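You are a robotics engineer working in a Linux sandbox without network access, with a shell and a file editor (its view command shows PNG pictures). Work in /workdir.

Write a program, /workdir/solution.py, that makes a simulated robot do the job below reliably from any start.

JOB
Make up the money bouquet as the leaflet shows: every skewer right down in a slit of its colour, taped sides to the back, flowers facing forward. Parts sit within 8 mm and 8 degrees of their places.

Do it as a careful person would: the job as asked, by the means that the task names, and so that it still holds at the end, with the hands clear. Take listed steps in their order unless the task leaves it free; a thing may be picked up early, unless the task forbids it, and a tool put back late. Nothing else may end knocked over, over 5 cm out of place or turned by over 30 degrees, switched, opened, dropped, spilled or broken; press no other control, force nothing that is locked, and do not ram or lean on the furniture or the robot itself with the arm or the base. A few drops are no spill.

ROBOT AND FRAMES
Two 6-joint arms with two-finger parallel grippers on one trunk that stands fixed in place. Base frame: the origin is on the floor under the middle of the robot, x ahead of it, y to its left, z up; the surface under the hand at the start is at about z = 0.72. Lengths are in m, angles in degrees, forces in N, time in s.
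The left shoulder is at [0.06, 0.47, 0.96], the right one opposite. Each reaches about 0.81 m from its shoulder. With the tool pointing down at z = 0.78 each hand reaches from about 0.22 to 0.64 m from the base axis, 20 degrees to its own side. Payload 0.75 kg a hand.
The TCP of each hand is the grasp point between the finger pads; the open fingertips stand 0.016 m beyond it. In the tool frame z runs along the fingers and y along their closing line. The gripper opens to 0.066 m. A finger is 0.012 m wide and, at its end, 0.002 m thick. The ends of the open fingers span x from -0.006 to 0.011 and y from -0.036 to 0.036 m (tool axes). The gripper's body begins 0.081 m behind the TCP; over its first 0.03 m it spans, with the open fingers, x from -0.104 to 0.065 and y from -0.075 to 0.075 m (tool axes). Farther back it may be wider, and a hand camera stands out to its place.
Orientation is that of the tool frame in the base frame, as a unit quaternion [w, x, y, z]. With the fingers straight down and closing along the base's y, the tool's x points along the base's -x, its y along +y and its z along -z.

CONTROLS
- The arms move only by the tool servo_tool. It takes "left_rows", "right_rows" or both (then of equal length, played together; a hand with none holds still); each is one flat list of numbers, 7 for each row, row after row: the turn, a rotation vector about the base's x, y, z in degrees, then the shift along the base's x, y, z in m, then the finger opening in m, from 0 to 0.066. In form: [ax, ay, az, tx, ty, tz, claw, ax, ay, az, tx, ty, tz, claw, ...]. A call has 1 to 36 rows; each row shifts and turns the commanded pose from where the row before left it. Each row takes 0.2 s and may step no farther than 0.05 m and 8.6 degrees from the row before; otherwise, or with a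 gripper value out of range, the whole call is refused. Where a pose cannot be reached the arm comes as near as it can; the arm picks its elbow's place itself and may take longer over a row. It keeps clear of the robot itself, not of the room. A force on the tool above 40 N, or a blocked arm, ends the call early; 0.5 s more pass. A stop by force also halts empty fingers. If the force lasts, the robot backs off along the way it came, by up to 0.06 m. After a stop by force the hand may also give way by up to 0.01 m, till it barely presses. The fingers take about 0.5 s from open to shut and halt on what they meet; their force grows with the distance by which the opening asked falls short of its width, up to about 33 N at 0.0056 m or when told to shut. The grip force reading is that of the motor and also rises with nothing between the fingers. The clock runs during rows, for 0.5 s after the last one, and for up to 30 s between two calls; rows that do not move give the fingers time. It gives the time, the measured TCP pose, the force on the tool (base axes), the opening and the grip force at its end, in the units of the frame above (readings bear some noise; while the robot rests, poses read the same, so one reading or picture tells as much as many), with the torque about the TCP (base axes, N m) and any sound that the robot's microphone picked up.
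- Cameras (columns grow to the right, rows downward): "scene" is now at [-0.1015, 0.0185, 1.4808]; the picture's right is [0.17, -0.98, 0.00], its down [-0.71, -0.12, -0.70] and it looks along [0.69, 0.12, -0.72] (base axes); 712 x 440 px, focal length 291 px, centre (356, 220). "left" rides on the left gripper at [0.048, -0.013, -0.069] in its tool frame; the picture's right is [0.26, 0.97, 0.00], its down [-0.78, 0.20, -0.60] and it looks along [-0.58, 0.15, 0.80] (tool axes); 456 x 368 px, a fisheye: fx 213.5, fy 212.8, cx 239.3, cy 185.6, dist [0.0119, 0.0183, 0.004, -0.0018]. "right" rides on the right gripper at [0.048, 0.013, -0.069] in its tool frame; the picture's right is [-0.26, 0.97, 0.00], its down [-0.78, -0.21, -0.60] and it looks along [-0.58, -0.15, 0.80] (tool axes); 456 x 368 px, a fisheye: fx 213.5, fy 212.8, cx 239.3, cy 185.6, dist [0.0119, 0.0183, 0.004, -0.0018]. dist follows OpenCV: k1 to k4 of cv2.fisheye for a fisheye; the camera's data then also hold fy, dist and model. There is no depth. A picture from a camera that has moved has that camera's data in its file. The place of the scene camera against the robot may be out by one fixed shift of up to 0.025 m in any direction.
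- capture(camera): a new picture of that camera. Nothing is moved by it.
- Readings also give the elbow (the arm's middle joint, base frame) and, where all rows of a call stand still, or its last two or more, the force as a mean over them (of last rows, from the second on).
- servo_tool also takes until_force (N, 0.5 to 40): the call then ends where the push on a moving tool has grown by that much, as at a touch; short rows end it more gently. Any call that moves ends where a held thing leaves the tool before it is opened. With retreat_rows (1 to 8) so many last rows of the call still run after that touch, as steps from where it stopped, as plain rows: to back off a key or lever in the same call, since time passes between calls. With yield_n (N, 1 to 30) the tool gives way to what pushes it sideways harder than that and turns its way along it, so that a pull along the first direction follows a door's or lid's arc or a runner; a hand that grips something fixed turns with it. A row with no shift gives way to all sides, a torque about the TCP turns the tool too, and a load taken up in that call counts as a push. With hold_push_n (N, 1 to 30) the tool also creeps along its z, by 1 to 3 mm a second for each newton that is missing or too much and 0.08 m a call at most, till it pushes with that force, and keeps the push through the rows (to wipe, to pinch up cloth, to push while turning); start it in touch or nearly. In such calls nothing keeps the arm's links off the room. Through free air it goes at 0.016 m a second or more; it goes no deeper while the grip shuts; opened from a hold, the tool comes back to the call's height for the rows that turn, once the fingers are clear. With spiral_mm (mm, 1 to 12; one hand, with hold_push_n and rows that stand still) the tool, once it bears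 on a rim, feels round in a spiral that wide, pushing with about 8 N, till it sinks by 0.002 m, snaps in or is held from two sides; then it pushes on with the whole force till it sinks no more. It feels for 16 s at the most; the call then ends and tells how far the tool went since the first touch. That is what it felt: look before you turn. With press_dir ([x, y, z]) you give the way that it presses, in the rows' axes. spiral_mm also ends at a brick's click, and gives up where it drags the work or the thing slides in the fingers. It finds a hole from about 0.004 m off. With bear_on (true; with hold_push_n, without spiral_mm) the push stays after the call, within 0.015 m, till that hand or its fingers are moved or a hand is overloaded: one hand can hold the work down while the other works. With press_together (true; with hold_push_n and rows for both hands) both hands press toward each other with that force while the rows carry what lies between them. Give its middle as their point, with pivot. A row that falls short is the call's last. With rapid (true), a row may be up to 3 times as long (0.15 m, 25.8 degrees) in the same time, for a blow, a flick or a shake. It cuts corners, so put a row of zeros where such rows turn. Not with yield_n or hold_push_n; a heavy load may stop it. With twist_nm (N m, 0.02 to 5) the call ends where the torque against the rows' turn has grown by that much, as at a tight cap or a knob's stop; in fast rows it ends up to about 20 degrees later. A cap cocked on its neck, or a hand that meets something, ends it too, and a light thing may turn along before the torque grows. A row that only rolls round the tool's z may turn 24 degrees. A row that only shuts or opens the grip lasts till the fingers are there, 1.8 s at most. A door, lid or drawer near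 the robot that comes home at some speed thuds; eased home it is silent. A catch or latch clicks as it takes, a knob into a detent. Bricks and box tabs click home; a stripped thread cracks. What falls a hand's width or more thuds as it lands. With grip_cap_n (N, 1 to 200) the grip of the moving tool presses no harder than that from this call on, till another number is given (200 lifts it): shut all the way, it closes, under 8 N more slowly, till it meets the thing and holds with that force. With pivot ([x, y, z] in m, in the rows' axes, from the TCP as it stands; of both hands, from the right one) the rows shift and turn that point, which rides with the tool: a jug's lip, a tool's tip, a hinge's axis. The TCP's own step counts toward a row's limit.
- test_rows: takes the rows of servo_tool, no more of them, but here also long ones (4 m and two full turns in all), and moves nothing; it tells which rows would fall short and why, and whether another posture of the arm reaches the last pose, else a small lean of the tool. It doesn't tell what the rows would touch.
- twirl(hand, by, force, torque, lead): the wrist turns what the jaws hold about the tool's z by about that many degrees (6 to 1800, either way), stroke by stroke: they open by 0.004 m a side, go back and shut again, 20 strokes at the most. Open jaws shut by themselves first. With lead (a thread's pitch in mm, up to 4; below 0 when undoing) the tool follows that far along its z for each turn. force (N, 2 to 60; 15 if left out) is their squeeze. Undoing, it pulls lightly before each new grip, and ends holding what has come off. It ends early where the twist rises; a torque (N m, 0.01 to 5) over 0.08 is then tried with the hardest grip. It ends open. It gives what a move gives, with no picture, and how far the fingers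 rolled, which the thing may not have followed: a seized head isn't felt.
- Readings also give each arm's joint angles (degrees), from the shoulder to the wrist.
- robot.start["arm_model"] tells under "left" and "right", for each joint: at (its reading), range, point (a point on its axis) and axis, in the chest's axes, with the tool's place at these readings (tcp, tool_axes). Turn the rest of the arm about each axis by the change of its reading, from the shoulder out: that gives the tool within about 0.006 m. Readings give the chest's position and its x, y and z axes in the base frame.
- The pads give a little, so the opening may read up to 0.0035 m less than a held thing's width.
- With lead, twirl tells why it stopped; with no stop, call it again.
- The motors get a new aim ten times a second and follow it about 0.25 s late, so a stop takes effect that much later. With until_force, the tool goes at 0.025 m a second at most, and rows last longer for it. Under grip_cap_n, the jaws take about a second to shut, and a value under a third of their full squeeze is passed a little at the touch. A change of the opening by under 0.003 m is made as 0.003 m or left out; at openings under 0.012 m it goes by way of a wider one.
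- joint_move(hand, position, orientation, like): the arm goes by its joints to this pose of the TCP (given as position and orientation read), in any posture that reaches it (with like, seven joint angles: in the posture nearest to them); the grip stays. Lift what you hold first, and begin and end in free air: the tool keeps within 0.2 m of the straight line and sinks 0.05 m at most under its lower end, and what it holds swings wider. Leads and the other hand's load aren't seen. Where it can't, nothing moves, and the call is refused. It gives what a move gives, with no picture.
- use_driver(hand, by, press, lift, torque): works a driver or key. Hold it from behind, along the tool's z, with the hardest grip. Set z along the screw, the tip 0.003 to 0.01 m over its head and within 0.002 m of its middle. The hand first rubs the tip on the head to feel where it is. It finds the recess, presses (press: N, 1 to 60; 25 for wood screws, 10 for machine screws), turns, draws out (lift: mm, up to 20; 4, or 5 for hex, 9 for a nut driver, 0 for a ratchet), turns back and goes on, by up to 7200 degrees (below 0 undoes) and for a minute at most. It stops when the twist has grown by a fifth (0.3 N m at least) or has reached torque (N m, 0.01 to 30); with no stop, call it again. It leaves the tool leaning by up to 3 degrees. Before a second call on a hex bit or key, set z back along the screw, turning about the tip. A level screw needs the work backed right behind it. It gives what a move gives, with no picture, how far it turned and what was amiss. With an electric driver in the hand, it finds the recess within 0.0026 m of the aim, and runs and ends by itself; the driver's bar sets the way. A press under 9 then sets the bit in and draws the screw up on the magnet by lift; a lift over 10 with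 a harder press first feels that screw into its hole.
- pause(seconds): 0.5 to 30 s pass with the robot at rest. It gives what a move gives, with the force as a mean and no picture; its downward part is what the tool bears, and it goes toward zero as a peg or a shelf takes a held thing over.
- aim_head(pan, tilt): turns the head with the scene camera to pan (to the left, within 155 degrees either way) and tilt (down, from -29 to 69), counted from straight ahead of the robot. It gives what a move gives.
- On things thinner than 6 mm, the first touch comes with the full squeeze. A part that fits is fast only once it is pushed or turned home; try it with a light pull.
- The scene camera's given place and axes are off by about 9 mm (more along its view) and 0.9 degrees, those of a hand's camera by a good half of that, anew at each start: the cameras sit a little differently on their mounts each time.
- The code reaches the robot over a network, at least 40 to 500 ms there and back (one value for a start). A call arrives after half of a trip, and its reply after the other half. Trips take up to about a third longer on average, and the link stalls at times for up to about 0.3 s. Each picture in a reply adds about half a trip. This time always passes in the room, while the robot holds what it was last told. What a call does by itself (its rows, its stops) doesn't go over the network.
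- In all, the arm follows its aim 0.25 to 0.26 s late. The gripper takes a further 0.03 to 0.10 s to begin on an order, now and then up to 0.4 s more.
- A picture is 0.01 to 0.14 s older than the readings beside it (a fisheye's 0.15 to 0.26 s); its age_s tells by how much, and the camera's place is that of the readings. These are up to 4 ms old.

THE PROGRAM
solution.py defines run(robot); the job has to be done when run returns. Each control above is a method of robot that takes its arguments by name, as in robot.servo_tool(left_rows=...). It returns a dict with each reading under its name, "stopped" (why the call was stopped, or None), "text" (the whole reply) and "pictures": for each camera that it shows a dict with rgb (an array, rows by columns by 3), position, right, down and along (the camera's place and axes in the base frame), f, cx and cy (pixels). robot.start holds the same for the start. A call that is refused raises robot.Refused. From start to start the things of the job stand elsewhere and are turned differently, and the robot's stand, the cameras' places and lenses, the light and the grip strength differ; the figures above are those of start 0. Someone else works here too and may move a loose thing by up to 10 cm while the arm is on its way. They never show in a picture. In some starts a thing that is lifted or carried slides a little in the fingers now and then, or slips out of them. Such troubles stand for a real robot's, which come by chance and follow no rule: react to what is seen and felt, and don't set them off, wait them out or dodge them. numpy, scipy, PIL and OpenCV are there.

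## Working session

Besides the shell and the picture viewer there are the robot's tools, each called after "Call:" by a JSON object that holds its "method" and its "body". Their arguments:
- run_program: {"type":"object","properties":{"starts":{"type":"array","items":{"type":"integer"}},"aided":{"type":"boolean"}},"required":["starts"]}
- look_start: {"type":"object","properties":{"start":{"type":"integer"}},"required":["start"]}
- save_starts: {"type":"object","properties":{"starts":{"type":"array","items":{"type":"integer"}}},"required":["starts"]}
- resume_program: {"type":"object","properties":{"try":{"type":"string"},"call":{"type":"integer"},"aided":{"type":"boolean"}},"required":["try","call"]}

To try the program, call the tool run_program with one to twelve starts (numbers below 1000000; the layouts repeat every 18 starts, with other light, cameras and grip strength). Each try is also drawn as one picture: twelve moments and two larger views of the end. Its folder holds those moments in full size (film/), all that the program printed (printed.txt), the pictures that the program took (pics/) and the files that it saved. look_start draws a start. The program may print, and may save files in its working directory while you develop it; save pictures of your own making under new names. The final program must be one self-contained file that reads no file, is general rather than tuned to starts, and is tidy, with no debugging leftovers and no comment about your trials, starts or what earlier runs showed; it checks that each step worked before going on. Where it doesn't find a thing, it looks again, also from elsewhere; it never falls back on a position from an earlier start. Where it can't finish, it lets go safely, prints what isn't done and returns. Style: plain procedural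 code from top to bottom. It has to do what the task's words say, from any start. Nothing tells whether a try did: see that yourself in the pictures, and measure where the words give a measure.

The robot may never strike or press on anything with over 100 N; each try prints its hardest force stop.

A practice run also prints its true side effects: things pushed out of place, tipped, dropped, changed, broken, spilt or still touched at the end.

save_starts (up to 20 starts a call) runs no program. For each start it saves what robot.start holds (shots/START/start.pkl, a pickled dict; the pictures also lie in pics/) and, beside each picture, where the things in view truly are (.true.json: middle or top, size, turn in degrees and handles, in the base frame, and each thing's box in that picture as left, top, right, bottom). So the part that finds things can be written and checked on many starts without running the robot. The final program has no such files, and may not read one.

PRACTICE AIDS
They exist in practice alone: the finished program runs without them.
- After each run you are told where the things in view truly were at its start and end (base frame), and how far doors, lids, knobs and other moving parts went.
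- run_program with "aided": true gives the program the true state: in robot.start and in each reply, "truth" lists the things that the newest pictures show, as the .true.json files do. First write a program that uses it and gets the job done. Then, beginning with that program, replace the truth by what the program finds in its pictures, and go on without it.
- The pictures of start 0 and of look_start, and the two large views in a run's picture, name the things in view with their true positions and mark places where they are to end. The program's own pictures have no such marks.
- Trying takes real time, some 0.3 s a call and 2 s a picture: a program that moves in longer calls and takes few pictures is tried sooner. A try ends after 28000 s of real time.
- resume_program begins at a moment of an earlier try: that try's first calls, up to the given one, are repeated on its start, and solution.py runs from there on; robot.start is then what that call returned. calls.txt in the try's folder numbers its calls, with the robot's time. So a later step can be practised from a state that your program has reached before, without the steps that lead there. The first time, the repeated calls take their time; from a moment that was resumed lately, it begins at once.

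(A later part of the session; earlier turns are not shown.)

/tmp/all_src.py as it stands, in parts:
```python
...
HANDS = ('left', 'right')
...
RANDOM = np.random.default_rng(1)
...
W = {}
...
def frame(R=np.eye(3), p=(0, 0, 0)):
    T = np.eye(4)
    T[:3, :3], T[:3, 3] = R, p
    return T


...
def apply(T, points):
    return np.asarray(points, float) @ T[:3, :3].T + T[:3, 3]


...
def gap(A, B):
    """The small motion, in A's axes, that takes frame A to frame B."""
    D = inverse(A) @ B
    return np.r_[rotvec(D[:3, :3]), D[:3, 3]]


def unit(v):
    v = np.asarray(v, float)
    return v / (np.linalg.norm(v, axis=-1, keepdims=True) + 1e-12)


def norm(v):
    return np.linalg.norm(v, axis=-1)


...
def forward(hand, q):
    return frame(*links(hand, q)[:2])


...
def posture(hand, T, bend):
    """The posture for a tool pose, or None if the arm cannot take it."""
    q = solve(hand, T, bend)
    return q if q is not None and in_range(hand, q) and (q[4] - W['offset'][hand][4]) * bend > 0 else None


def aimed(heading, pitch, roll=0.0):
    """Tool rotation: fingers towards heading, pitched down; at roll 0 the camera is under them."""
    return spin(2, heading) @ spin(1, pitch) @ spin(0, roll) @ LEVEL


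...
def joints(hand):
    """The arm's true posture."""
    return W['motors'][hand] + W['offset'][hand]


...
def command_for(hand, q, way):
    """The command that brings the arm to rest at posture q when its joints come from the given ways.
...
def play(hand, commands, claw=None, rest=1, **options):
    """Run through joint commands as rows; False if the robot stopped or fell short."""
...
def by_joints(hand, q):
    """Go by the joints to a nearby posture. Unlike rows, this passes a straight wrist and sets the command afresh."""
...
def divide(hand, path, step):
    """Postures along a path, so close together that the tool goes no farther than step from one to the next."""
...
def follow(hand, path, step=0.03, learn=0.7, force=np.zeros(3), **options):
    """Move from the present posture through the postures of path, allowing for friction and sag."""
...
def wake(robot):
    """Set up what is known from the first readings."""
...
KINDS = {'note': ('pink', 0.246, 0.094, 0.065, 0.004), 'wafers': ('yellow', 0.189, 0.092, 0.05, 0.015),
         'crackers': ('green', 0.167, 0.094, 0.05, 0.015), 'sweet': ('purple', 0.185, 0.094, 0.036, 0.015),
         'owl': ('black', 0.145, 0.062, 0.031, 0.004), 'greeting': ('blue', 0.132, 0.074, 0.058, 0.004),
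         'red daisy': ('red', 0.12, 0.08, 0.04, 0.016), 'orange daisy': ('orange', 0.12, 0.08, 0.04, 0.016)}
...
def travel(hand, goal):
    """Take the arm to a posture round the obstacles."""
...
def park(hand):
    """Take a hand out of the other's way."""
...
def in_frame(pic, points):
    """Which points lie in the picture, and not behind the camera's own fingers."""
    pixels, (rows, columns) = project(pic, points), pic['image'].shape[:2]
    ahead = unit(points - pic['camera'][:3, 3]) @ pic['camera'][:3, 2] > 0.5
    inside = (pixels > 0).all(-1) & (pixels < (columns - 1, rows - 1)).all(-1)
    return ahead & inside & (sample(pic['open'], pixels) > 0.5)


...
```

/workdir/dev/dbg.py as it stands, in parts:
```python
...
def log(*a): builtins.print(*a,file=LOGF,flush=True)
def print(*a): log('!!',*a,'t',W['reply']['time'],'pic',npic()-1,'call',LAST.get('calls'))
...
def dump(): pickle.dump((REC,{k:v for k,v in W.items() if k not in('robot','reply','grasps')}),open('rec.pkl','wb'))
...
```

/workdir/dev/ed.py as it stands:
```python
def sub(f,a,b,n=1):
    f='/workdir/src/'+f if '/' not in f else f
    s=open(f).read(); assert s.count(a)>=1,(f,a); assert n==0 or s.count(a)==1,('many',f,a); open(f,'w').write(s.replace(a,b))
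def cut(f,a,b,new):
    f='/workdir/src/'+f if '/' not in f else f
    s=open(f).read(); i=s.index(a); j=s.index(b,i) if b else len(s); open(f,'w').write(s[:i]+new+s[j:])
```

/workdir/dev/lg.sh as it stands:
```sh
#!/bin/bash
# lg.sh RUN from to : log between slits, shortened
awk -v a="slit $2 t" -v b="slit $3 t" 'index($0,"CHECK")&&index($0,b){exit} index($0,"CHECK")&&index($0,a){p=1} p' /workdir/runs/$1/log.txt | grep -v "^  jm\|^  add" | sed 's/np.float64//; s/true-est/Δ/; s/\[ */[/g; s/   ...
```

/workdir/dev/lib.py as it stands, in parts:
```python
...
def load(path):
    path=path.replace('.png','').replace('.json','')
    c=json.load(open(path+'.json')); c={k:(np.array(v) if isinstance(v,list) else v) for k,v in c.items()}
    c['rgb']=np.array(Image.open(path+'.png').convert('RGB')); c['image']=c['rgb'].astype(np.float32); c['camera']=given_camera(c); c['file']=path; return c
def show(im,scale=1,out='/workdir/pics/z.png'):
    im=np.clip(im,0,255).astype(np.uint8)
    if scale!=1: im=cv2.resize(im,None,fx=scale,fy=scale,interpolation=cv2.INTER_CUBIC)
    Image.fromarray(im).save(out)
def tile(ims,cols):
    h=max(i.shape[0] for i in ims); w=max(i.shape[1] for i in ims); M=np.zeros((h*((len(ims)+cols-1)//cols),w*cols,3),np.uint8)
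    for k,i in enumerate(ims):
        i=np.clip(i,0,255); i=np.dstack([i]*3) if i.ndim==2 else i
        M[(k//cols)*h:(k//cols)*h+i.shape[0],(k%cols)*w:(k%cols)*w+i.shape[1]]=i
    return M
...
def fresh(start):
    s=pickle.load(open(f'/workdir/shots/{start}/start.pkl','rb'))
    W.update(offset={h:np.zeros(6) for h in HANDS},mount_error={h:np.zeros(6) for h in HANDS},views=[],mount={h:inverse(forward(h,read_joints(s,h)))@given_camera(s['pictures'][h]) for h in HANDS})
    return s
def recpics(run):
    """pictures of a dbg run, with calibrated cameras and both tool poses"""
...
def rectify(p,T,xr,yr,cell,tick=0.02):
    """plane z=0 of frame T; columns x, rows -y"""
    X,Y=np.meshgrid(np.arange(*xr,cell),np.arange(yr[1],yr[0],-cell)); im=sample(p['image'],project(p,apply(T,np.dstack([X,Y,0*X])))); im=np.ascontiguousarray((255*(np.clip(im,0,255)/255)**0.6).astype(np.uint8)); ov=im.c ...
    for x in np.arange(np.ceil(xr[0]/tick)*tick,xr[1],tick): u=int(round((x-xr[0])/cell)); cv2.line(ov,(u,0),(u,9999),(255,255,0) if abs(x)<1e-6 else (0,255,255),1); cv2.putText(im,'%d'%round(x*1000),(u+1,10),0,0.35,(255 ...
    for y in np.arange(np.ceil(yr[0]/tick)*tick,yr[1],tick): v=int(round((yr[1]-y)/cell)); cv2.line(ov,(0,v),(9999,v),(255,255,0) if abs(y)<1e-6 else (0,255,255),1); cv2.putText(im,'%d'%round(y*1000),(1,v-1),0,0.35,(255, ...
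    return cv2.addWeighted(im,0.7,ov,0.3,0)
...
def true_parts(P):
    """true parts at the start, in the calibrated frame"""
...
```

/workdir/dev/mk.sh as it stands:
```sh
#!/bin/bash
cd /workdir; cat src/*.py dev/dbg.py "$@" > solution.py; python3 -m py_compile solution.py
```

```bash
cd /workdir && dev/lg.sh 026_start7 9 10 170 | head -24; cat dev/zoom.py dev/dv.py
```

```text
CHECK 1365 slit 9 t 2834.3 real 2059 cpu 154 pic 270
 examine r True pic 270-271 rot [-0.5 -0.5] tip [1.6 -2.7 0. ] sd 0.5 6.0 22 Δ [3. 1.9 2. ] tilt 1/1 yaw -90
 PICK greeting ('right', (1.1), 'face(s112,a75,u)')
 grip r 0.0032 32.9
 PUT r face(s112,a75,u) call 1387
 examine l True pic 272-273 rot [1. -0.2] tip [0.4 1.3 -6.6] sd 0.3 0.9 33 Δ [-0.5 -0.4 6.3] tilt 19/19 yaw -92
 home r [0.7 -1.1 -2.4]
 glance l True pic 274 rot [-0.6 -0.8] tip [1.9 -1.3 2.4] sd 1.7 1.6 3 Δ [-1. 0.2 3.2] tilt 18/20 yaw -92
 home r [0.9 0.1 -3. ]
 enter False [-0.9 1. 0.9] [-2.3 1.2 -2.2] [-2.4 4.5 -2.4] [-1.2 5.7 -2.5] [-0.6 6.5 -2.6] lag 11 call 1407
 glance l True pic 275 rot [-1.9 0.1] tip [0.4 -5.6 1.1] sd 2.3 2.2 3 Δ [2.3 1.3 0.4] tilt 20/21 yaw -92
 glance l True pic 276 rot [-1.1 0.2] tip [0. 0.1 -0. ] sd 1.2 1.1 3 Δ [2.4 0.4 1.5] tilt 19/20 yaw -93
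 home r [-0.1 -0.6 -4.3]
 enter False [-2.2 0.3 -0.1] [-0.6 -1.1 -0.6] [-0.1 -1.4 -0.7] [1.1 -0.7 -0.9] lag 7 call 1423
 glance l True pic 277 rot [-0.9 0.1] tip [0.5 -0.8 0.6] sd 2.3 2.2 3 Δ [0.3 -0.3 0.2] tilt 19/20 yaw -92
 examine l True pic 278-279 rot [0.5 0.1] tip [-1.1 0.9 -2.1] sd 0.4 1.0 33 Δ [1.5 0.1 3.1] tilt 19/20 yaw -92
 home r [0.5 0.2 2.2]
 glance l True pic 280 rot [-0.4 0.2] tip [-0.4 -0.3 -0.3] sd 1.3 1.1 3 Δ [1.5 -0.8 2.6] tilt 18/19 yaw -92
 enter False [-1.6 0.2 3.1] [-0.1 -0.5 2.5] [1.2 1. 2.8] [1.9 1.2 2.9] lag 7 call 1437
 glance l True pic 281 rot [-0.4 -0.1] tip [1. -0.8 1.3] sd 2.4 2.2 3 Δ [-3.2 2.3 5.1] tilt 18/19 yaw -92
 home r [0.2 -0.7 -4.7]
 glance l True pic 282 rot [-0.1 -0.7] tip [2. 1. 1.5] sd 1.6 1.5 3 Δ [-4.3 0.8 3.1] tilt 18/20 yaw -91
 enter False [2.1 0.2 4.3] [2.8 0.4 5.7] [3. 0.7 5.7] [1.1 0. 2.7] [1.6 1.1 1.9] [1.1 1.6 -0.1] [-0.1 1.2 -2.5] [0.7 2.1 -2.8] [1.7 4.1 -3. ] lag 11 call 1457
 glance l True pic 283 rot [-0.7 0.1] tip [-0.4 -2.3 0. ] sd 2.3 2.2 3 Δ [-0.9 0.9 1.3] tilt 18/20 yaw -92
"""zoom.py RUN slit half i j k..: crops round a slit"""
exec(open('/workdir/dev/lib.py').read())
P=recpics(sys.argv[1]); slit=int(sys.argv[2]); half=int(sys.argv[3]); ims=[]; sc=300//(2*half)
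run=glob.glob(f'/workdir/runs/{sys.argv[1]}*')[0]; REC,w=pickle.load(open(run+'/rec.pkl','rb')); cams={r[1]:r[2] for r in REC if r[0]=='find'}
for i in map(int,sys.argv[4:]):
    p=P[i]; p['camera']=cams.get(i,p['camera']); e=p['extra']; W['plate']=e['plate']; S=slit_frame(slit); c=project(p,apply(S,(0,0,0.008))).round().astype(int)
    im=big(p,sc); im=np.ascontiguousarray((255*(im/255)**0.75).astype(np.uint8)); dots(im,project(p,S[:3,3]),(255,255,255),sc)
    for q in e['parts'] or []:
        if q['hand']: dots(im,project(p,apply(p['tools'][q['hand']]@q['hold'],[(0,0,s) for s in np.arange(0,0.05,0.01)])),(255,0,0),sc)
    im=np.pad(im,((half*sc,)*2,(half*sc,)*2,(0,0)))[c[1]*sc:(c[1]+2*half)*sc,c[0]*sc:(c[0]+2*half)*sc].copy()
    cv2.putText(im,'%d %s'%(i,np.round(apply(inverse(S),p['camera'][:3,3])*1000).astype(int)),(3,16),0,0.5,(255,255,0)); ims.append(im)
show(tile(ims,min(len(ims),6)))
"""dv.py RUN kind half i j..: crops round the true place of a part"""
exec(open('/workdir/dev/lib.py').read())
P=recpics(sys.argv[1]); kind=sys.argv[2]; half=int(sys.argv[3]); tp=[q for q in true_parts(P) if q['kind'].startswith(kind)][0]; ims=[]; sc=240/(2*half)
for i in map(int,sys.argv[4:]):
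    p=P[i]; c=project(p,apply(tp['pose'],(0,0,0.07))).round().astype(int); c=np.clip(c,0,(455,367))
    im=np.pad(p['rgb'],((half,)*2,(half,)*2,(0,0)))[c[1]:c[1]+2*half,c[0]:c[0]+2*half]; im=cv2.resize(im,None,fx=sc,fy=sc,interpolation=cv2.INTER_CUBIC)
    im=np.ascontiguousarray((255*(im/255)**0.75).astype(np.uint8))
    cv2.putText(im,'%d %s'%(i,np.round((p['camera'][:3,3]-tp['pose'][:3,3])*1000).astype(int)),(3,16),0,0.5,(255,255,0)); ims.append(im)
show(tile(ims,min(len(ims),6)),out=os.environ.get('OUT','/workdir/pics/z.png'))
```

```bash
cd /workdir && OPENBLAS_NUM_THREADS=1 python3 dev/zoom.py 026_start7 9 50 272 273 274 275 276 277 278 279 280 281
```

```text
(no output)
```

View /workdir/pics/z.png

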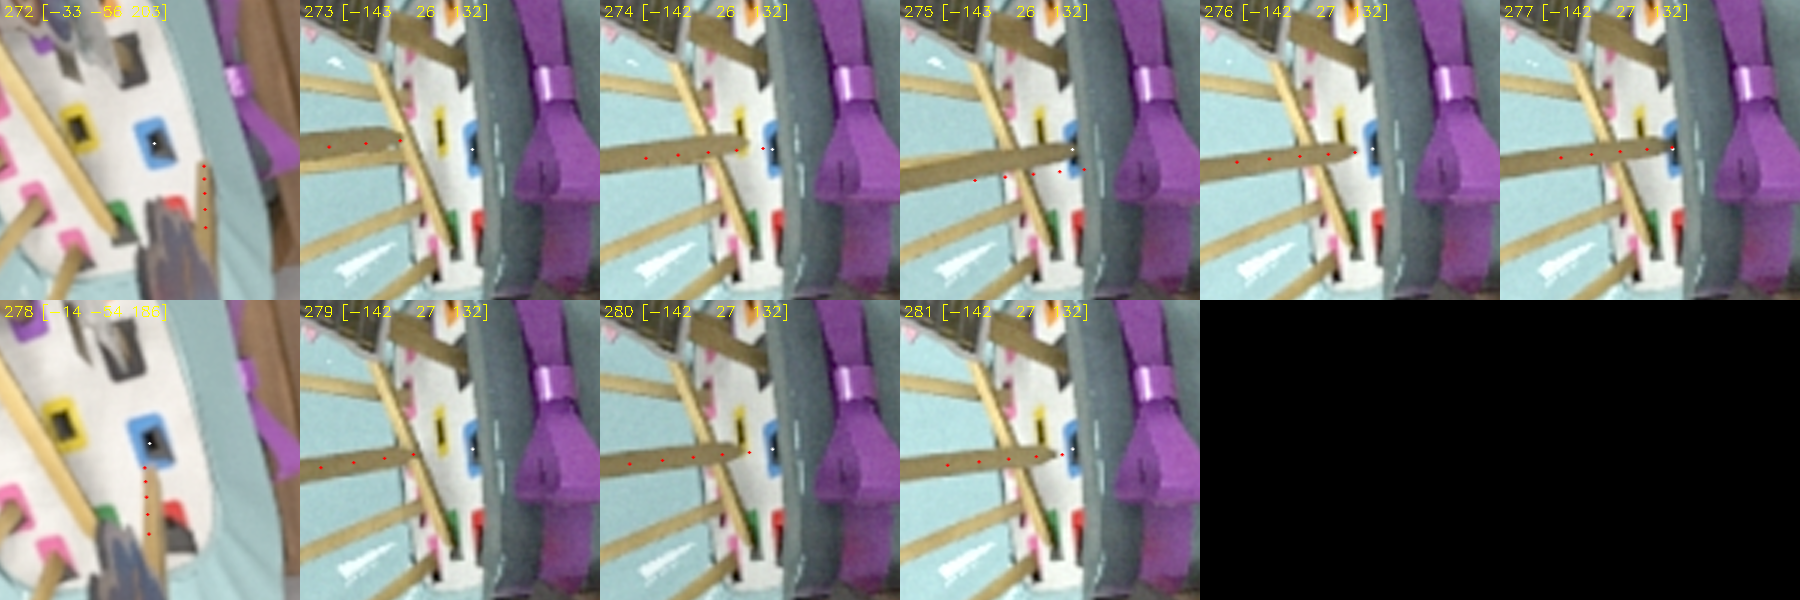

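```bash
cd /workdir && cat > dev/y3.py <<'EOF'
def experiment(robot):
    wake(robot); W['plate']=frame(p=(0.5,0,0.6)); hand='right'; OUT=[]
    for h in HANDS: by_joints(h,joints(h)); follow(h,[joints(h)-(0,0.22,0,0,0,0)],learn=0)
    park('left')
    for T in (frame(aimed(10,35,0),(0.42,-0.05,1.05)),frame(aimed(90,75,0),(0.45,-0.05,1.1))):
        q=next(p for p in (posture(hand,T,1),posture(hand,T,-1)) if p is not None); travel(hand,q); base=command_for(hand,q,0); log(np.degrees(q))
        def go(ds,tag,rest=0):
            play(hand,[base+np.radians(d) for d in ds],rest=rest); OUT.append((tag,np.degrees(q),ds[-1]*np.ones(6),np.degrees(W['motors'][hand]-base),W['reply'][hand+'_force']))
        go([-2.4],'ramp')
        for d in np.r_[np.arange(-2.4,2.4,0.12),np.arange(2.4,-2.4,-0.12)]: go([d],'ramp')
        for k in range(6):
            go([RANDOM.choice([-3,3],6)*0.5]*1+[RANDOM.choice([-3,3],6)*0.7],'kick'); go([0.0],'back')
            A=np.array([0.4,1.6,0.9,0.5,0.5,0.5])
            go([A*s*(-1)**i for i,s in enumerate(np.linspace(1,0.3,8)) for _ in range(1+k%2)]+[0.0],'dither%d'%(k%2))
        for d in (1.5,1.7,1.9,2.4,2.6,2.6,-1.5,-1.7,-1.9,-1.9,1.5,-1.5,2,-2): go([d],'step')
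    pickle.dump(OUT,open('out.pkl','wb'))
EOF
dev/mk.sh dev/y3.py
```

```text
(no output)
```

Call:
{"method": "run_program", "body": {"starts": [0,7], "aided": true}}

```text
start 0: the program ran to its end; ended at 12 s after 7 calls; force stops 0; side effects: none; picture: runs/028_start0/film.png
truly, at the start (base frame, m): banknote on a skewer middle [0.342, 0.255, 0.849], turned -90.0 degrees; banknote on a skewer middle [0.402, 0.3, 0.849], turned -90.0 degrees; banknote on a skewer middle [0.462, 0.255, 0.849], turned -90.0 degrees; banknote on a skewer middle [0.522, 0.3, 0.849], turned -90.0 degrees; banknote on a skewer middle [0.582, 0.255, 0.849], turned -90.0 degrees; yellow wafers on a skewer middle [0.577, -0.205, 0.82], turned -90.0 degrees; green crackers on a skewer middle [0.538, -0.28, 0.809], turned -90.0 degrees; purple sweet on a skewer middle [0.497, -0.205, 0.818], turned -90.0 degrees; blue greeting on a skewer middle [0.464, -0.28, 0.792], turned -90.0 degrees; black owl on a skewer middle [0.424, -0.205, 0.798], turned -90.0 degrees; red silk daisy middle [0.286, -0.156, 0.728], turned 157.0 degrees; orange silk daisy middle [0.34, -0.103, 0.728], turned -139.0 degrees; wrapped foot with marked slits middle [0.535, 0.02, 0.868], turned -90.0 degrees; pink thank-you topper middle [0.426, 0.456, 0.78], turned -90.0 degrees; purple sweet carton middle [0.32, 0.46, 0.755], turned -90.0 degrees; purple sweet carton middle [0.32, 0.53, 0.755], turned -90.0 degrees
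truly, at the end (base frame, m): banknote on a skewer middle [0.342, 0.255, 0.849], turned -90.0 degrees; banknote on a skewer middle [0.402, 0.3, 0.849], turned -90.0 degrees; banknote on a skewer middle [0.462, 0.255, 0.849], turned -90.0 degrees; banknote on a skewer middle [0.522, 0.3, 0.849], turned -90.0 degrees; banknote on a skewer middle [0.582, 0.255, 0.849], turned -90.0 degrees; yellow wafers on a skewer middle [0.577, -0.205, 0.82], turned -90.0 degrees; green crackers on a skewer middle [0.538, -0.28, 0.809], turned -90.0 degrees; purple sweet on a skewer middle [0.497, -0.205, 0.818], turned -90.0 degrees; blue greeting on a skewer middle [0.464, -0.28, 0.792], turned -90.0 degrees; black owl on a skewer middle [0.424, -0.205, 0.798], turned -90.0 degrees; red silk daisy middle [0.286, -0.156, 0.728], turned 157.0 degrees; orange silk daisy middle [0.34, -0.103, 0.728], turned -139.0 degrees; wrapped foot with marked slits middle [0.535, 0.02, 0.868], turned -90.0 degrees; pink thank-you topper middle [0.426, 0.456, 0.78], turned -90.0 degrees; bouquet leaflet middle [0.786, 0.02, 1.069], turned -90.0 degrees; purple sweet carton middle [0.32, 0.46, 0.755], turned -90.0 degrees

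start 7: the program ran to its end; ended at 12 s after 7 calls; force stops 0; side effects: none; picture: runs/028_start7/film.png
truly, at the start (base frame, m): banknote on a skewer middle [0.392, 0.205, 0.849], turned -90.0 degrees; banknote on a skewer middle [0.452, 0.25, 0.849], turned -90.0 degrees; banknote on a skewer middle [0.512, 0.205, 0.849], turned -90.0 degrees; banknote on a skewer middle [0.572, 0.25, 0.849], turned -90.0 degrees; banknote on a skewer middle [0.632, 0.205, 0.849], turned -90.0 degrees; yellow wafers on a skewer middle [0.627, -0.255, 0.82], turned -90.0 degrees; green crackers on a skewer middle [0.588, -0.33, 0.809], turned -90.0 degrees; purple sweet on a skewer middle [0.547, -0.255, 0.818], turned -90.0 degrees; blue greeting on a skewer middle [0.514, -0.33, 0.792], turned -90.0 degrees; black owl on a skewer middle [0.474, -0.255, 0.798], turned -90.0 degrees; red silk daisy middle [0.443, 0.011, 0.728], turned -178.0 degrees; orange silk daisy middle [0.695, -0.213, 0.728], turned -29.0 degrees; yellow wafer carton middle [0.38, 0.775, 0.764], turned -90.0 degrees; green cracker carton middle [0.46, 0.775, 0.764], turned -90.0 degrees; green cracker carton middle [0.46, 0.858, 0.764], turned -90.0 degrees; purple sweet carton middle [0.37, 0.62, 0.755], turned -90.0 degrees
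truly, at the end (base frame, m): banknote on a skewer middle [0.392, 0.205, 0.849], turned -90.0 degrees; banknote on a skewer middle [0.452, 0.25, 0.849], turned -90.0 degrees; banknote on a skewer middle [0.512, 0.205, 0.849], turned -90.0 degrees; banknote on a skewer middle [0.572, 0.25, 0.849], turned -90.0 degrees; banknote on a skewer middle [0.632, 0.205, 0.849], turned -90.0 degrees; yellow wafers on a skewer middle [0.627, -0.255, 0.82], turned -90.0 degrees; green crackers on a skewer middle [0.588, -0.33, 0.809], turned -90.0 degrees; purple sweet on a skewer middle [0.547, -0.255, 0.818], turned -90.0 degrees; blue greeting on a skewer middle [0.514, -0.33, 0.792], turned -90.0 degrees; black owl on a skewer middle [0.474, -0.255, 0.798], turned -90.0 degrees; red silk daisy middle [0.443, 0.011, 0.728], turned -178.0 degrees; orange silk daisy middle [0.695, -0.213, 0.728], turned -29.0 degrees; wrapped foot with marked slits middle [0.585, -0.03, 0.868], turned -90.0 degrees; purple sweet carton middle [0.37, 0.48, 0.755], turned -90.0 degrees; pink thank-you topper middle [0.476, 0.406, 0.78], turned -90.0 degrees; purple sweet carton middle [0.37, 0.41, 0.755], turned -90.0 degrees
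```

```bash
cd /workdir && tail -3 runs/028_start0/log.txt; OPENBLAS_NUM_THREADS=1 python3 - <<'EOF'
exec(open('/workdir/dev/lib.py').read())
REC,w=pickle.load(open('runs/026_start7/rec.pkl','rb'))
ps=[r for r in REC if r[0]=='pic']
for i in (36,39,274,280): print(i,{h:np.degrees(ps[i][4]['motors'][h]).round() for h in HANDS})
fresh(0)
for q in ([-20,0,70,0,-50,0],):
    pass
for T in (frame(aimed(10,35,0),(0.42,-0.05,1.05)),frame(aimed(10,35,0),(0.5,-0.1,0.95)),frame(aimed(90,75,0),(0.45,-0.05,1.1)),frame(aimed(90,75,0),(0.45,-0.1,1.02))):
    print([None if p is None else np.degrees(p).round() for p in (posture('right',T,1),posture('right',T,-1))])
EOF
```

```text
Refused: row 1 steps farther than a row can; nothing moved

CHECK 6 end t 11.9 real 6 cpu 0 pic 0
36 {'left': array([ 20., -37., 116., -19.,  83.,  97.]), 'right': array([  2.,  29.,  79.,  46.,  59., 150.])}
39 {'left': array([ 20., -37., 116., -19.,  83.,  97.]), 'right': array([  -6.,   49.,   62.,   58.,   65., -100.])}
274 {'left': array([ 59.,  36., 110.,  48., -43.,  55.]), 'right': array([ 50.,  47.,  45.,  -7.,  70., -33.])}
280 {'left': array([ 59.,  36., 110.,  48., -43.,  55.]), 'right': array([ 49.,  45.,  50.,  -4.,  65., -35.])}
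[array([ 63.,  17.,  85., -55.,  53.,  78.]), array([  63.,   17.,   85.,  125.,  -53., -102.])]
[array([ 51.,  24.,  94., -69.,  35.,  91.]), array([ 51.,  24.,  94., 111., -35., -89.])]
[None, None]
[array([ 39.,  31.,  55.,  12.,  85., -51.]), None]
```

```bash
cd /workdir && python3 - <<'EOF'
exec(open('dev/ed.py').read())
sub('dev/y3.py',"play(hand,[base+np.radians(d) for d in ds],rest=rest)","play(hand,divide(hand,[W['command'][hand]]+[base+np.radians(d) for d in ds],0.045)[1:],rest=rest)")
sub('dev/y3.py',"(0.45,-0.05,1.1)","(0.45,-0.1,1.04)")
sub('dev/y3.py',"(0.42,-0.05,1.05)","(0.5,-0.1,1.03)")
sub('dev/y3.py',"    pickle.dump(OUT","        pickle.dump(OUT")
EOF
dev/mk.sh dev/y3.py; OPENBLAS_NUM_THREADS=1 python3 - <<'EOF'
exec(open('/workdir/dev/lib.py').read())
fresh(0)
for T in (frame(aimed(10,35,0),(0.5,-0.1,1.03)),frame(aimed(90,75,0),(0.45,-0.1,1.04))):
    print([None if p is None else np.degrees(p).round() for p in (posture('right',T,1),posture('right',T,-1))])
EOF
```

```text
[array([ 51.,  19.,  87., -54.,  41.,  73.]), array([  51.,   19.,   87.,  126.,  -41., -107.])]
[array([ 39.,  31.,  50.,  12.,  90., -50.]), None]
```

Call:
{"method": "run_program", "body": {"starts": [0], "aided": true}}

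```text
start 0: the program ran to its end; ended at 285 s after 233 calls; force stops 0; side effects: none; picture: runs/029_start0/film.png
truly, at the start (base frame, m): banknote on a skewer middle [0.342, 0.255, 0.849], turned -90.0 degrees; banknote on a skewer middle [0.402, 0.3, 0.849], turned -90.0 degrees; banknote on a skewer middle [0.462, 0.255, 0.849], turned -90.0 degrees; banknote on a skewer middle [0.522, 0.3, 0.849], turned -90.0 degrees; banknote on a skewer middle [0.582, 0.255, 0.849], turned -90.0 degrees; yellow wafers on a skewer middle [0.577, -0.205, 0.82], turned -90.0 degrees; green crackers on a skewer middle [0.538, -0.28, 0.809], turned -90.0 degrees; purple sweet on a skewer middle [0.497, -0.205, 0.818], turned -90.0 degrees; blue greeting on a skewer middle [0.464, -0.28, 0.792], turned -90.0 degrees; black owl on a skewer middle [0.424, -0.205, 0.798], turned -90.0 degrees; red silk daisy middle [0.286, -0.156, 0.728], turned 157.0 degrees; orange silk daisy middle [0.34, -0.103, 0.728], turned -139.0 degrees; wrapped foot with marked slits middle [0.535, 0.02, 0.868], turned -90.0 degrees; pink thank-you topper middle [0.426, 0.456, 0.78], turned -90.0 degrees; purple sweet carton middle [0.32, 0.46, 0.755], turned -90.0 degrees; purple sweet carton middle [0.32, 0.53, 0.755], turned -90.0 degrees
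truly, at the end (base frame, m): banknote on a skewer middle [0.342, 0.255, 0.849], turned -90.0 degrees; banknote on a skewer middle [0.402, 0.3, 0.849], turned -90.0 degrees; banknote on a skewer middle [0.462, 0.255, 0.849], turned -90.0 degrees; banknote on a skewer middle [0.522, 0.3, 0.849], turned -90.0 degrees; banknote on a skewer middle [0.582, 0.255, 0.849], turned -90.0 degrees; yellow wafers on a skewer middle [0.577, -0.205, 0.82], turned -90.0 degrees; green crackers on a skewer middle [0.538, -0.28, 0.809], turned -90.0 degrees; purple sweet on a skewer middle [0.497, -0.205, 0.818], turned -90.0 degrees; blue greeting on a skewer middle [0.464, -0.28, 0.792], turned -90.0 degrees; black owl on a skewer middle [0.424, -0.205, 0.798], turned -90.0 degrees; red silk daisy middle [0.286, -0.156, 0.728], turned 157.0 degrees; orange silk daisy middle [0.34, -0.103, 0.728], turned -139.0 degrees; wrapped foot with marked slits middle [0.535, 0.02, 0.868], turned -90.0 degrees; bouquet leaflet middle [0.786, 0.02, 1.069], turned -90.0 degrees; pink thank-you topper middle [0.426, 0.456, 0.78], turned -90.0 degrees; purple sweet carton middle [0.32, 0.46, 0.755], turned -90.0 degrees
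```

```bash
cd /workdir && tail -3 runs/029_start0/log.txt | cut -c1-200; python3 - <<'EOF'
import pickle,numpy as np
np.set_printoptions(precision=2,suppress=True,linewidth=200)
O=pickle.load(open('runs/029_start0/out.pkl','rb'))
import cv2
from PIL import Image
im=np.full((2*260,6*260,3),255,np.uint8)
qs=[]
for o in O:
    if not any(np.allclose(o[1],q) for q in qs): qs.append(o[1])
for k,q in enumerate(qs):
    R=[o for o in O if np.allclose(o[1],q)]
    ramp=[o for o in R if o[0]=='ramp']; d=np.array([o[2] for o in ramp]); m=np.array([o[3] for o in ramp])
    for j in range(6):
        e=(m-d)[:,j]; c=(e.max()+e.min())/2
        cv2.rectangle(im,(j*260,k*260),(j*260+259,k*260+259),(0,0,0)); cv2.putText(im,'%.2f %.2f'%(e.min(),e.max()),(j*260+5,k*260+15),0,0.45,(0,0,0))
        P=np.c_[j*260+130+d[:,j]*50,k*260+130-(e-c)*90].astype(np.int32); cv2.polylines(im,[P],False,(200,0,0))
        for p in P: cv2.circle(im,tuple(map(int,p)),1,(0,0,200),-1)
    for tag in ('back','dither0','dither1'):
        M=np.array([o[3] for o in R if o[0]==tag]); print(k,tag,'mean',M.mean(0),'range',np.ptp(M,axis=0))
    print('mid',(m-d)[25:38].mean(0)/2+(m-d)[66:79].mean(0)/2,'half',-(m-d)[25:38].mean(0)/2+(m-d)[66:79].mean(0)/2)
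    for o in R:
        if o[0]=='step': print(' step',o[2][0],o[3]-o[2])
Image.fromarray(im).save('pics/z.png')
EOF
```

```text
[ 50.8  18.5  87.1 -54.3  41.2  72.6]
[ 39.2  31.3  49.5  11.6  89.6 -49.9]
CHECK 233 end t 285.3 real 136 cpu 1 pic 0
0 back mean [ 0.15  0.61  0.68  0.09  0.33 -0.01] range [0.41 1.78 1.41 1.11 0.79 1.4 ]
0 dither0 mean [0.15 1.38 0.38 0.05 0.2  0.24] range [0.32 0.91 0.7  0.19 0.37 0.5 ]
0 dither1 mean [0.08 1.3  0.32 0.01 0.09 0.2 ] range [0.3  0.32 0.44 0.5  0.39 0.6 ]
mid [ 0.04  1.19  0.31  0.33  0.3  -0.17] half [ 0.08  0.75  0.17  0.26  0.16 -0.26]
 step 1.5 [ 0.11  0.29 -0.11  0.07  0.27 -0.26]
 step 1.7 [-0.1   0.37 -0.23  0.36  0.26 -0.46]
 step 1.9 [ 0.04  0.7  -0.36  0.29  0.38 -0.46]
 step 2.4 [-0.04  0.57 -0.61  0.58  0.26 -0.66]
 step 2.6 [-0.07  0.44 -0.4   0.38  0.09 -0.56]
 step 2.6 [-0.06  0.45 -0.42  0.37  0.17 -0.56]
 step -1.5 [0.15 1.57 1.16 0.17 0.44 0.34]
 step -1.7 [0.25 1.65 0.88 0.27 0.36 0.14]
 step -1.9 [ 0.2   1.84  0.18  0.88  0.56 -0.66]
 step -1.9 [ 0.19  1.84  0.19  0.78  0.56 -0.56]
 step 1.5 [-0.02  0.39 -0.18  0.17 -0.11 -0.36]
 step -1.5 [ 0.08  1.67  0.57  0.88  0.65 -0.56]
 step 2.0 [ 0.43  0.28 -0.26  0.29  0.39 -0.56]
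 step -2.0 [ 0.27  1.76  0.37  0.87  0.95 -0.46]
1 back mean [ 0.14  1.39  0.05 -0.16  0.37  0.27] range [0.42 1.66 1.73 0.71 1.3  0.3 ]
1 dither0 mean [ 0.11  1.37 -0.18 -0.17  0.31  0.3 ] range [0.22 0.39 0.8  0.2  0.51 0.1 ]
1 dither1 mean [ 0.18  1.31  0.2  -0.16  0.01  0.3 ] range [0.17 0.56 0.4  0.21 0.2  0.5 ]
mid [ 0.11  1.19  0.44 -0.19  0.09  0.09] half [0.09 0.8  0.03 0.19 0.12 0.05]
 step 1.5 [ 0.03  0.71 -0.99 -0.25  0.57  0.24]
 step 1.7 [-0.18  0.66 -0.77 -0.06  0.46  0.14]
 step 1.9 [-0.05  0.71 -0.69 -0.18  0.67 -0.06]
 step 2.4 [ 0.12  0.48 -0.6  -0.46  0.48  0.14]
 step 2.6 [-0.07  0.85 -0.48 -0.16  0.65  0.14]
 step 2.6 [-0.07  0.85 -0.48 -0.16  0.65  0.14]
 step -1.5 [-0.19  2.31  0.34  0.24  0.39  0.24]
 step -1.7 [ 0.01  2.48 -0.2   0.04  0.68  0.34]
 step -1.9 [ 0.17  2.53 -0.28  0.22  0.77  0.54]
 step -1.9 [ 0.21  2.4  -0.28  0.24  0.69  0.54]
 step 1.5 [ 0.1   0.34  0.23 -0.17 -0.23 -0.16]
 step -1.5 [-0.08  2.54 -0.2   0.24  1.04  0.34]
 step 2.0 [ 0.22  0.93 -1.08 -0.26  0.37  0.14]
 step -2.0 [ 0.03  2.51 -0.19 -0.06  0.87  0.64]
```

View /workdir/pics/z.png

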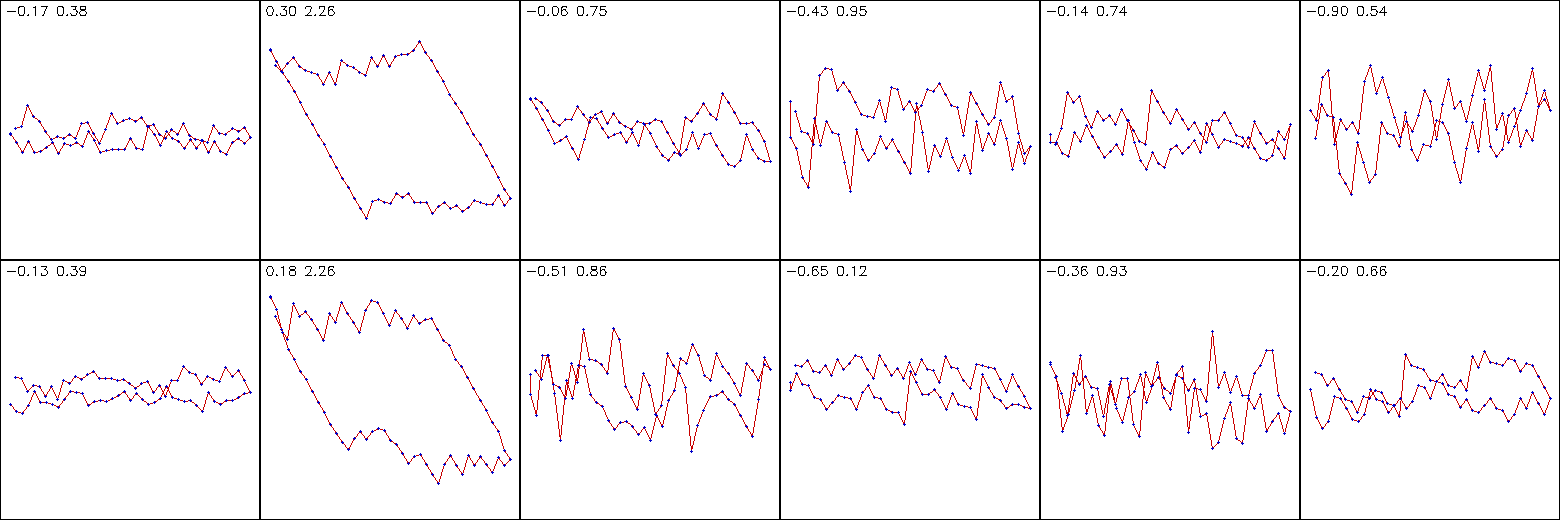

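```bash
cd /workdir && OPENBLAS_NUM_THREADS=1 python3 - <<'EOF'
exec(open('/workdir/dev/lib.py').read())
O=pickle.load(open('runs/029_start0/out.pkl','rb'))
qs=[]
for o in O:
    if not any(np.allclose(o[1],q) for q in qs): qs.append(o[1])
for k,q in enumerate(qs):
    ramp=[o for o in O if np.allclose(o[1],q) and o[0]=='ramp']; d=np.array([o[2] for o in ramp]); m=np.array([o[3] for o in ramp])
    dm=np.diff(m,axis=0)
    print('posture',k); print(np.round(dm[18:40].T*100).astype(int))
    e=np.r_[dm[18:40]-0.12,dm[60:80]+0.12]; print(np.corrcoef(e.T).round(1))
    g=np.array([gap(forward('right',np.radians(q)),forward('right',np.radians(q+x))) for x in e]); print('cart sd deg',np.degrees(g[:,:3].std(0)),'mm',g[:,3:].std(0)*1000)
EOF
sed -n 30,34p runs/029_start0/calls.txt | cut -c1-300
```

```text
posture 0
[[ 12  11  25   1  10  38   3   0  27   4   8   5  21   3  20   0  23   1   8  26  17   6]
 [ 15   8  11  24   8  16   2  12  13   0  19  17   6  15   5  16  20  10   9  12  22   1]
 [ -3  35   2  -2   3   6  21   8  19  31  -6  28  13  -1   0   2  10  18  41  -4   2   9]
 [ -1  -1   0  90 -19 -31  41   0  32  -9  -2  29  -9  70 -20  30   0  38  -8 -22  41 -11]
 [ -1   8  32  17   2  20  20  -2  45  -1  -2  21  10  10   9  22   0   1   9  18  39   3]
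 [ 30  40   0 -30  50  40 -20  20 -10  40  40 -10  40 -60  30 -20  30  30  30  40 -30  30]]
[[ 1.   0.4 -0.2 -0.3  0.6  0.3]
 [ 0.4  1.  -0.2  0.1  0.5 -0. ]
 [-0.2 -0.2  1.  -0.1 -0.   0.2]
 [-0.3  0.1 -0.1  1.   0.2 -0.8]
 [ 0.6  0.5 -0.   0.2  1.  -0.2]
 [ 0.3 -0.   0.2 -0.8 -0.2  1. ]]
cart sd deg [0.14 0.22 0.18] mm [1.21 0.77 0.6 ]
posture 1
[[ 15  17   2  19   5   7  14  17  26   0  10  10  13   6   5  33   2   9  15  13  15  17]
 [ 15  10   1   8   1   2  20  14   0   2   2  33  22   0   2  33   1  22   3   4  29   2]
 [  4  20  -3  40   0  40  23  48   6  34  -1 -10   6  42  -3   4   1  -1  47   5   1  30]
 [ 11  -1  71   0  -2  12  18   3  -1  30   0  10  12  -2  62  -3   1  10   3  17  12   9]
 [ 21   0   6  32   9  -1  23 -29  16 -27  18  39  30 -28   6  62   0  28 -29  23  22 -11]
 [ 30  10   0  30  10   0  10   0  20   0  10  20  20   0  10   0  20  30   0  30   0   0]]
[[ 1.   0.1  0.3 -0.5  0.1  0.2]
 [ 0.1  1.  -0.5 -0.2  0.8  0.3]
 [ 0.3 -0.5  1.  -0.2 -0.8 -0.3]
 [-0.5 -0.2 -0.2  1.  -0.1 -0.2]
 [ 0.1  0.8 -0.8 -0.1  1.   0.5]
 [ 0.2  0.3 -0.3 -0.2  0.5  1. ]]
cart sd deg [0.2  0.25 0.14] mm [0.67 0.68 1.34]
30 36.9 s servo_tool
31 37.9 s servo_tool
32 38.9 s servo_tool
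33 39.9 s servo_tool
34 40.9 s servo_tool
```

```bash
cd /workdir && OPENBLAS_NUM_THREADS=1 python3 - <<'EOF'
exec(open('/workdir/dev/lib.py').read())
P=recpics('026_start0'); tp=true_parts(P); ims=[]
for kind in ('sweet','wafers','crackers','owl','greeting'):
    q=[x for x in tp if x['kind']==kind][0]; T=q['pose']; c=apply(T,(0,0,0.13))
    def sc(p,ax):
        w=c-p['camera'][:3,3]
        return abs(unit(w)@T[:3,ax])**4/norm(w)*in_frame(p,apply(T,[(0,0,0.08),(0,0,KINDS[kind][1])])).all() if p['name']!='scene' else 0
    lim={'sweet':200,'wafers':140,'crackers':170,'owl':215,'greeting':225}[kind]
    for ax in (0,1):
        cand=sorted([p for p in P[:lim] if any(x['kind']==kind and not x['hand'] and x['slit'] is None for x in p['extra']['parts']) or not p['extra']['parts']],key=lambda p:-sc(p,ax))
        p=cand[0]; F=T@frame(np.array([[0,0,1],[1,0,0],[0,1,0]]) if ax==0 else np.array([[1,0,0],[0,0,-1],[0,1,0]]),(-KINDS[kind][4]/2*(ax==0),0,0))
        ims.append(rectify(p,F,(-0.04,0.04),(0.05,0.2),0.00045))
show(tile(ims,10))
EOF
```

```text
(no output)
```

View /workdir/pics/z.png

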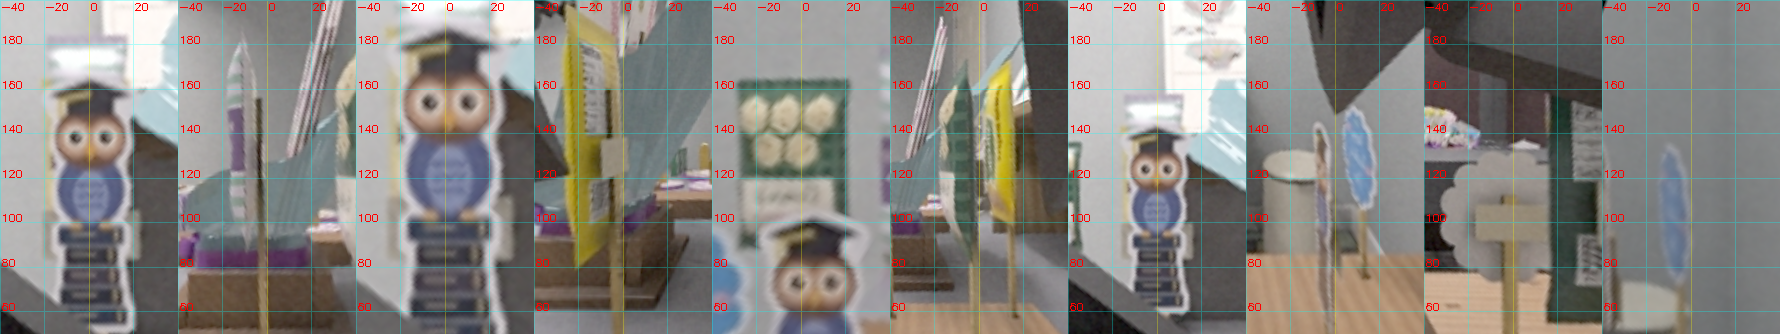

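```bash
cd /workdir && grep -h REFUSED runs/026*/log.txt | cut -c1-220 | sed 's/[0-9.]\+/N/g' | sort | uniq -c; grep -n -B3 -A3 "STOPPED.* 44" runs/026_start0/log.txt | cut -c1-220; grep -A7 "PUT l face(s100" runs/026_start0/log.txt | head -12 | cut -c1-200;  grep -m1 -B2 -A6 REFUSED runs/026_start3/log.txt | cut -c1-200; python3 - <<'EOF'
import pickle
REC,w=pickle.load(open('/workdir/runs/026_start2/rec.pkl','rb'))
last=None
for i,r in enumerate([r for r in REC if r[0]=='pic']):
    for t in r[4]['truth'] or []:
        if t['name'].startswith('wrapped') and (t['centre'],t['tilt'],t['yaw'])!=last: last=(t['centre'],t['tilt'],t['yaw']); print(i,r[4]['call'],last)
EOF
```

```text
     12 REFUSED joint_move it found no way there; nothing moved
149-  enter True [0.9 0.1 4.7] [ 1.  -1.2  2.5] [ 0.4 -1.6 -0. ] [ 0.9 -2.2 -0.4] [ 0.7 -2.1 -2.7] [ 0.7 -1.9 -5.6] [ 0.4 -1.8 -9.8] lag 5 call 786
150-  examine r True pic 149-150 rot [-1.5  1.4] tip [-3.  -1.3  0.1] sd 0.7 3.0 22 true-est [ 2.5 -0.1 -2.8] tilt 1/2 yaw -88
151-  in_mouth True TRUE [  2.3  -1.  -12.5] tilt 1/0
152:STOPPED 1921.0 servo_tool stopped in row 6 (left hand): the force on the tool passed its limit at 44 N (the readings are from after the stop); the commanded pose is now the measured one [] call 796
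153-  mv l t 1922.0 to [435.3  18.6 845.7] err [32.2  8.5  1.4] [-1.5  0.   0.8] F [2.0, -1.1, -0.9] w 0.017 STOP
154-  push to 35: [ 9.8 16.6 23.  30.2 30.2 30.5]
155-  depth l 25.9 pic 151 rot [ 0.8 -0.2] tip [-0.3 -1.2 -0. ] sd 3.0 3.0 2 TRUE [-14.7   1.8 -26.5] tilt 8/0
 PUT l face(s100,a120,u) call 1312
!! red slit: no free way for the left arm t 2854.2 pic 215 call 1312
 PUT l face(s100,a120,u) call 1312
!! red slit: no free way for the left arm t 2854.2 pic 215 call 1312
 PUT l face(s100,a120,u) call 1312
!! red slit: no free way for the left arm t 2854.2 pic 215 call 1312
 PUT l face(s100,a120,u) call 1312
!! red slit: no free way for the left arm t 2854.2 pic 215 call 1312
 PUT l face(s100,a120,u) call 1312
!! red slit: no free way for the left arm t 2854.2 pic 215 call 1312
 PUT l face(s100,a120,u) call 1312
!! red slit: no free way for the left arm t 2854.2 pic 215 call 1312
  grip l 0.0 32.7
 PASS l face(s226,a105,f) > front(s57,p30,u) call 374
REFUSED joint_move it found no way there; nothing moved
  jm l False 0.0s [ -5.4   2.5   7.6 -36.2 -23.3 -24.4] err [ 5.4 -2.5 -7.6 36.2 23.3 24.4] None
REFUSED joint_move it found no way there; nothing moved
  jm l False 0.0s [ -5.4   2.3   7.8 -36.2 -23.4 -23.6] err [ 5.4 -2.3 -7.8 36.2 23.4 23.6] None
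REFUSED joint_move it found no way there; nothing moved
  jm l False 0.0s [ -5.4   2.3   7.8 -34.7 -23.4 -25.2] err [ 5.4 -2.3 -7.8 34.7 23.4 25.2] None
REFUSED joint_move it found no way there; nothing moved
0 9 ([0.485, 0.02, 0.868], 0, -90.0)
43 229 ([0.486, 0.02, 0.868], 0, -90.0)
53 305 ([0.486, 0.021, 0.868], 0, -90.0)
59 347 ([0.485, 0.02, 0.868], 0, -90.0)
88 542 ([0.486, 0.021, 0.868], 0, -89.0)
91 559 ([0.474, 0.021, 0.875], 5, -90.0)
102 632 ([0.483, 0.021, 0.87], 1, -90.0)
103 633 ([0.483, 0.021, 0.869], 1, -90.0)
104 650 ([0.485, 0.02, 0.868], 0, -90.0)
116 742 ([0.486, 0.021, 0.868], 0, -90.0)
126 798 ([0.485, 0.021, 0.868], 0, -90.0)
128 842 ([0.485, 0.02, 0.868], 0, -90.0)
138 902 ([0.485, 0.021, 0.868], 0, -89.0)
153 993 ([0.486, 0.021, 0.868], 0, -89.0)
163 1033 ([0.486, 0.021, 0.868], 0, -90.0)
166 1049 ([0.486, 0.021, 0.868], 0, -89.0)
171 1078 ([0.502, 0.02, 0.869], 10, -90.0)
172 1092 ([0.504, 0.02, 0.868], 11, -90.0)
174 1096 ([0.504, 0.02, 0.867], 11, -90.0)
176 1102 ([0.505, 0.02, 0.866], 12, -90.0)
177 1105 ([0.505, 0.02, 0.865], 12, -90.0)
178 1109 ([0.506, 0.02, 0.865], 12, -90.0)
179 1114 ([0.498, 0.021, 0.861], 18, -89.0)
192 1153 ([0.493, 0.021, 0.863], 16, -89.0)
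213 1216 ([0.495, 0.02, 0.863], 15, -90.0)
214 1222 ([0.5, 0.021, 0.864], 14, -89.0)
```

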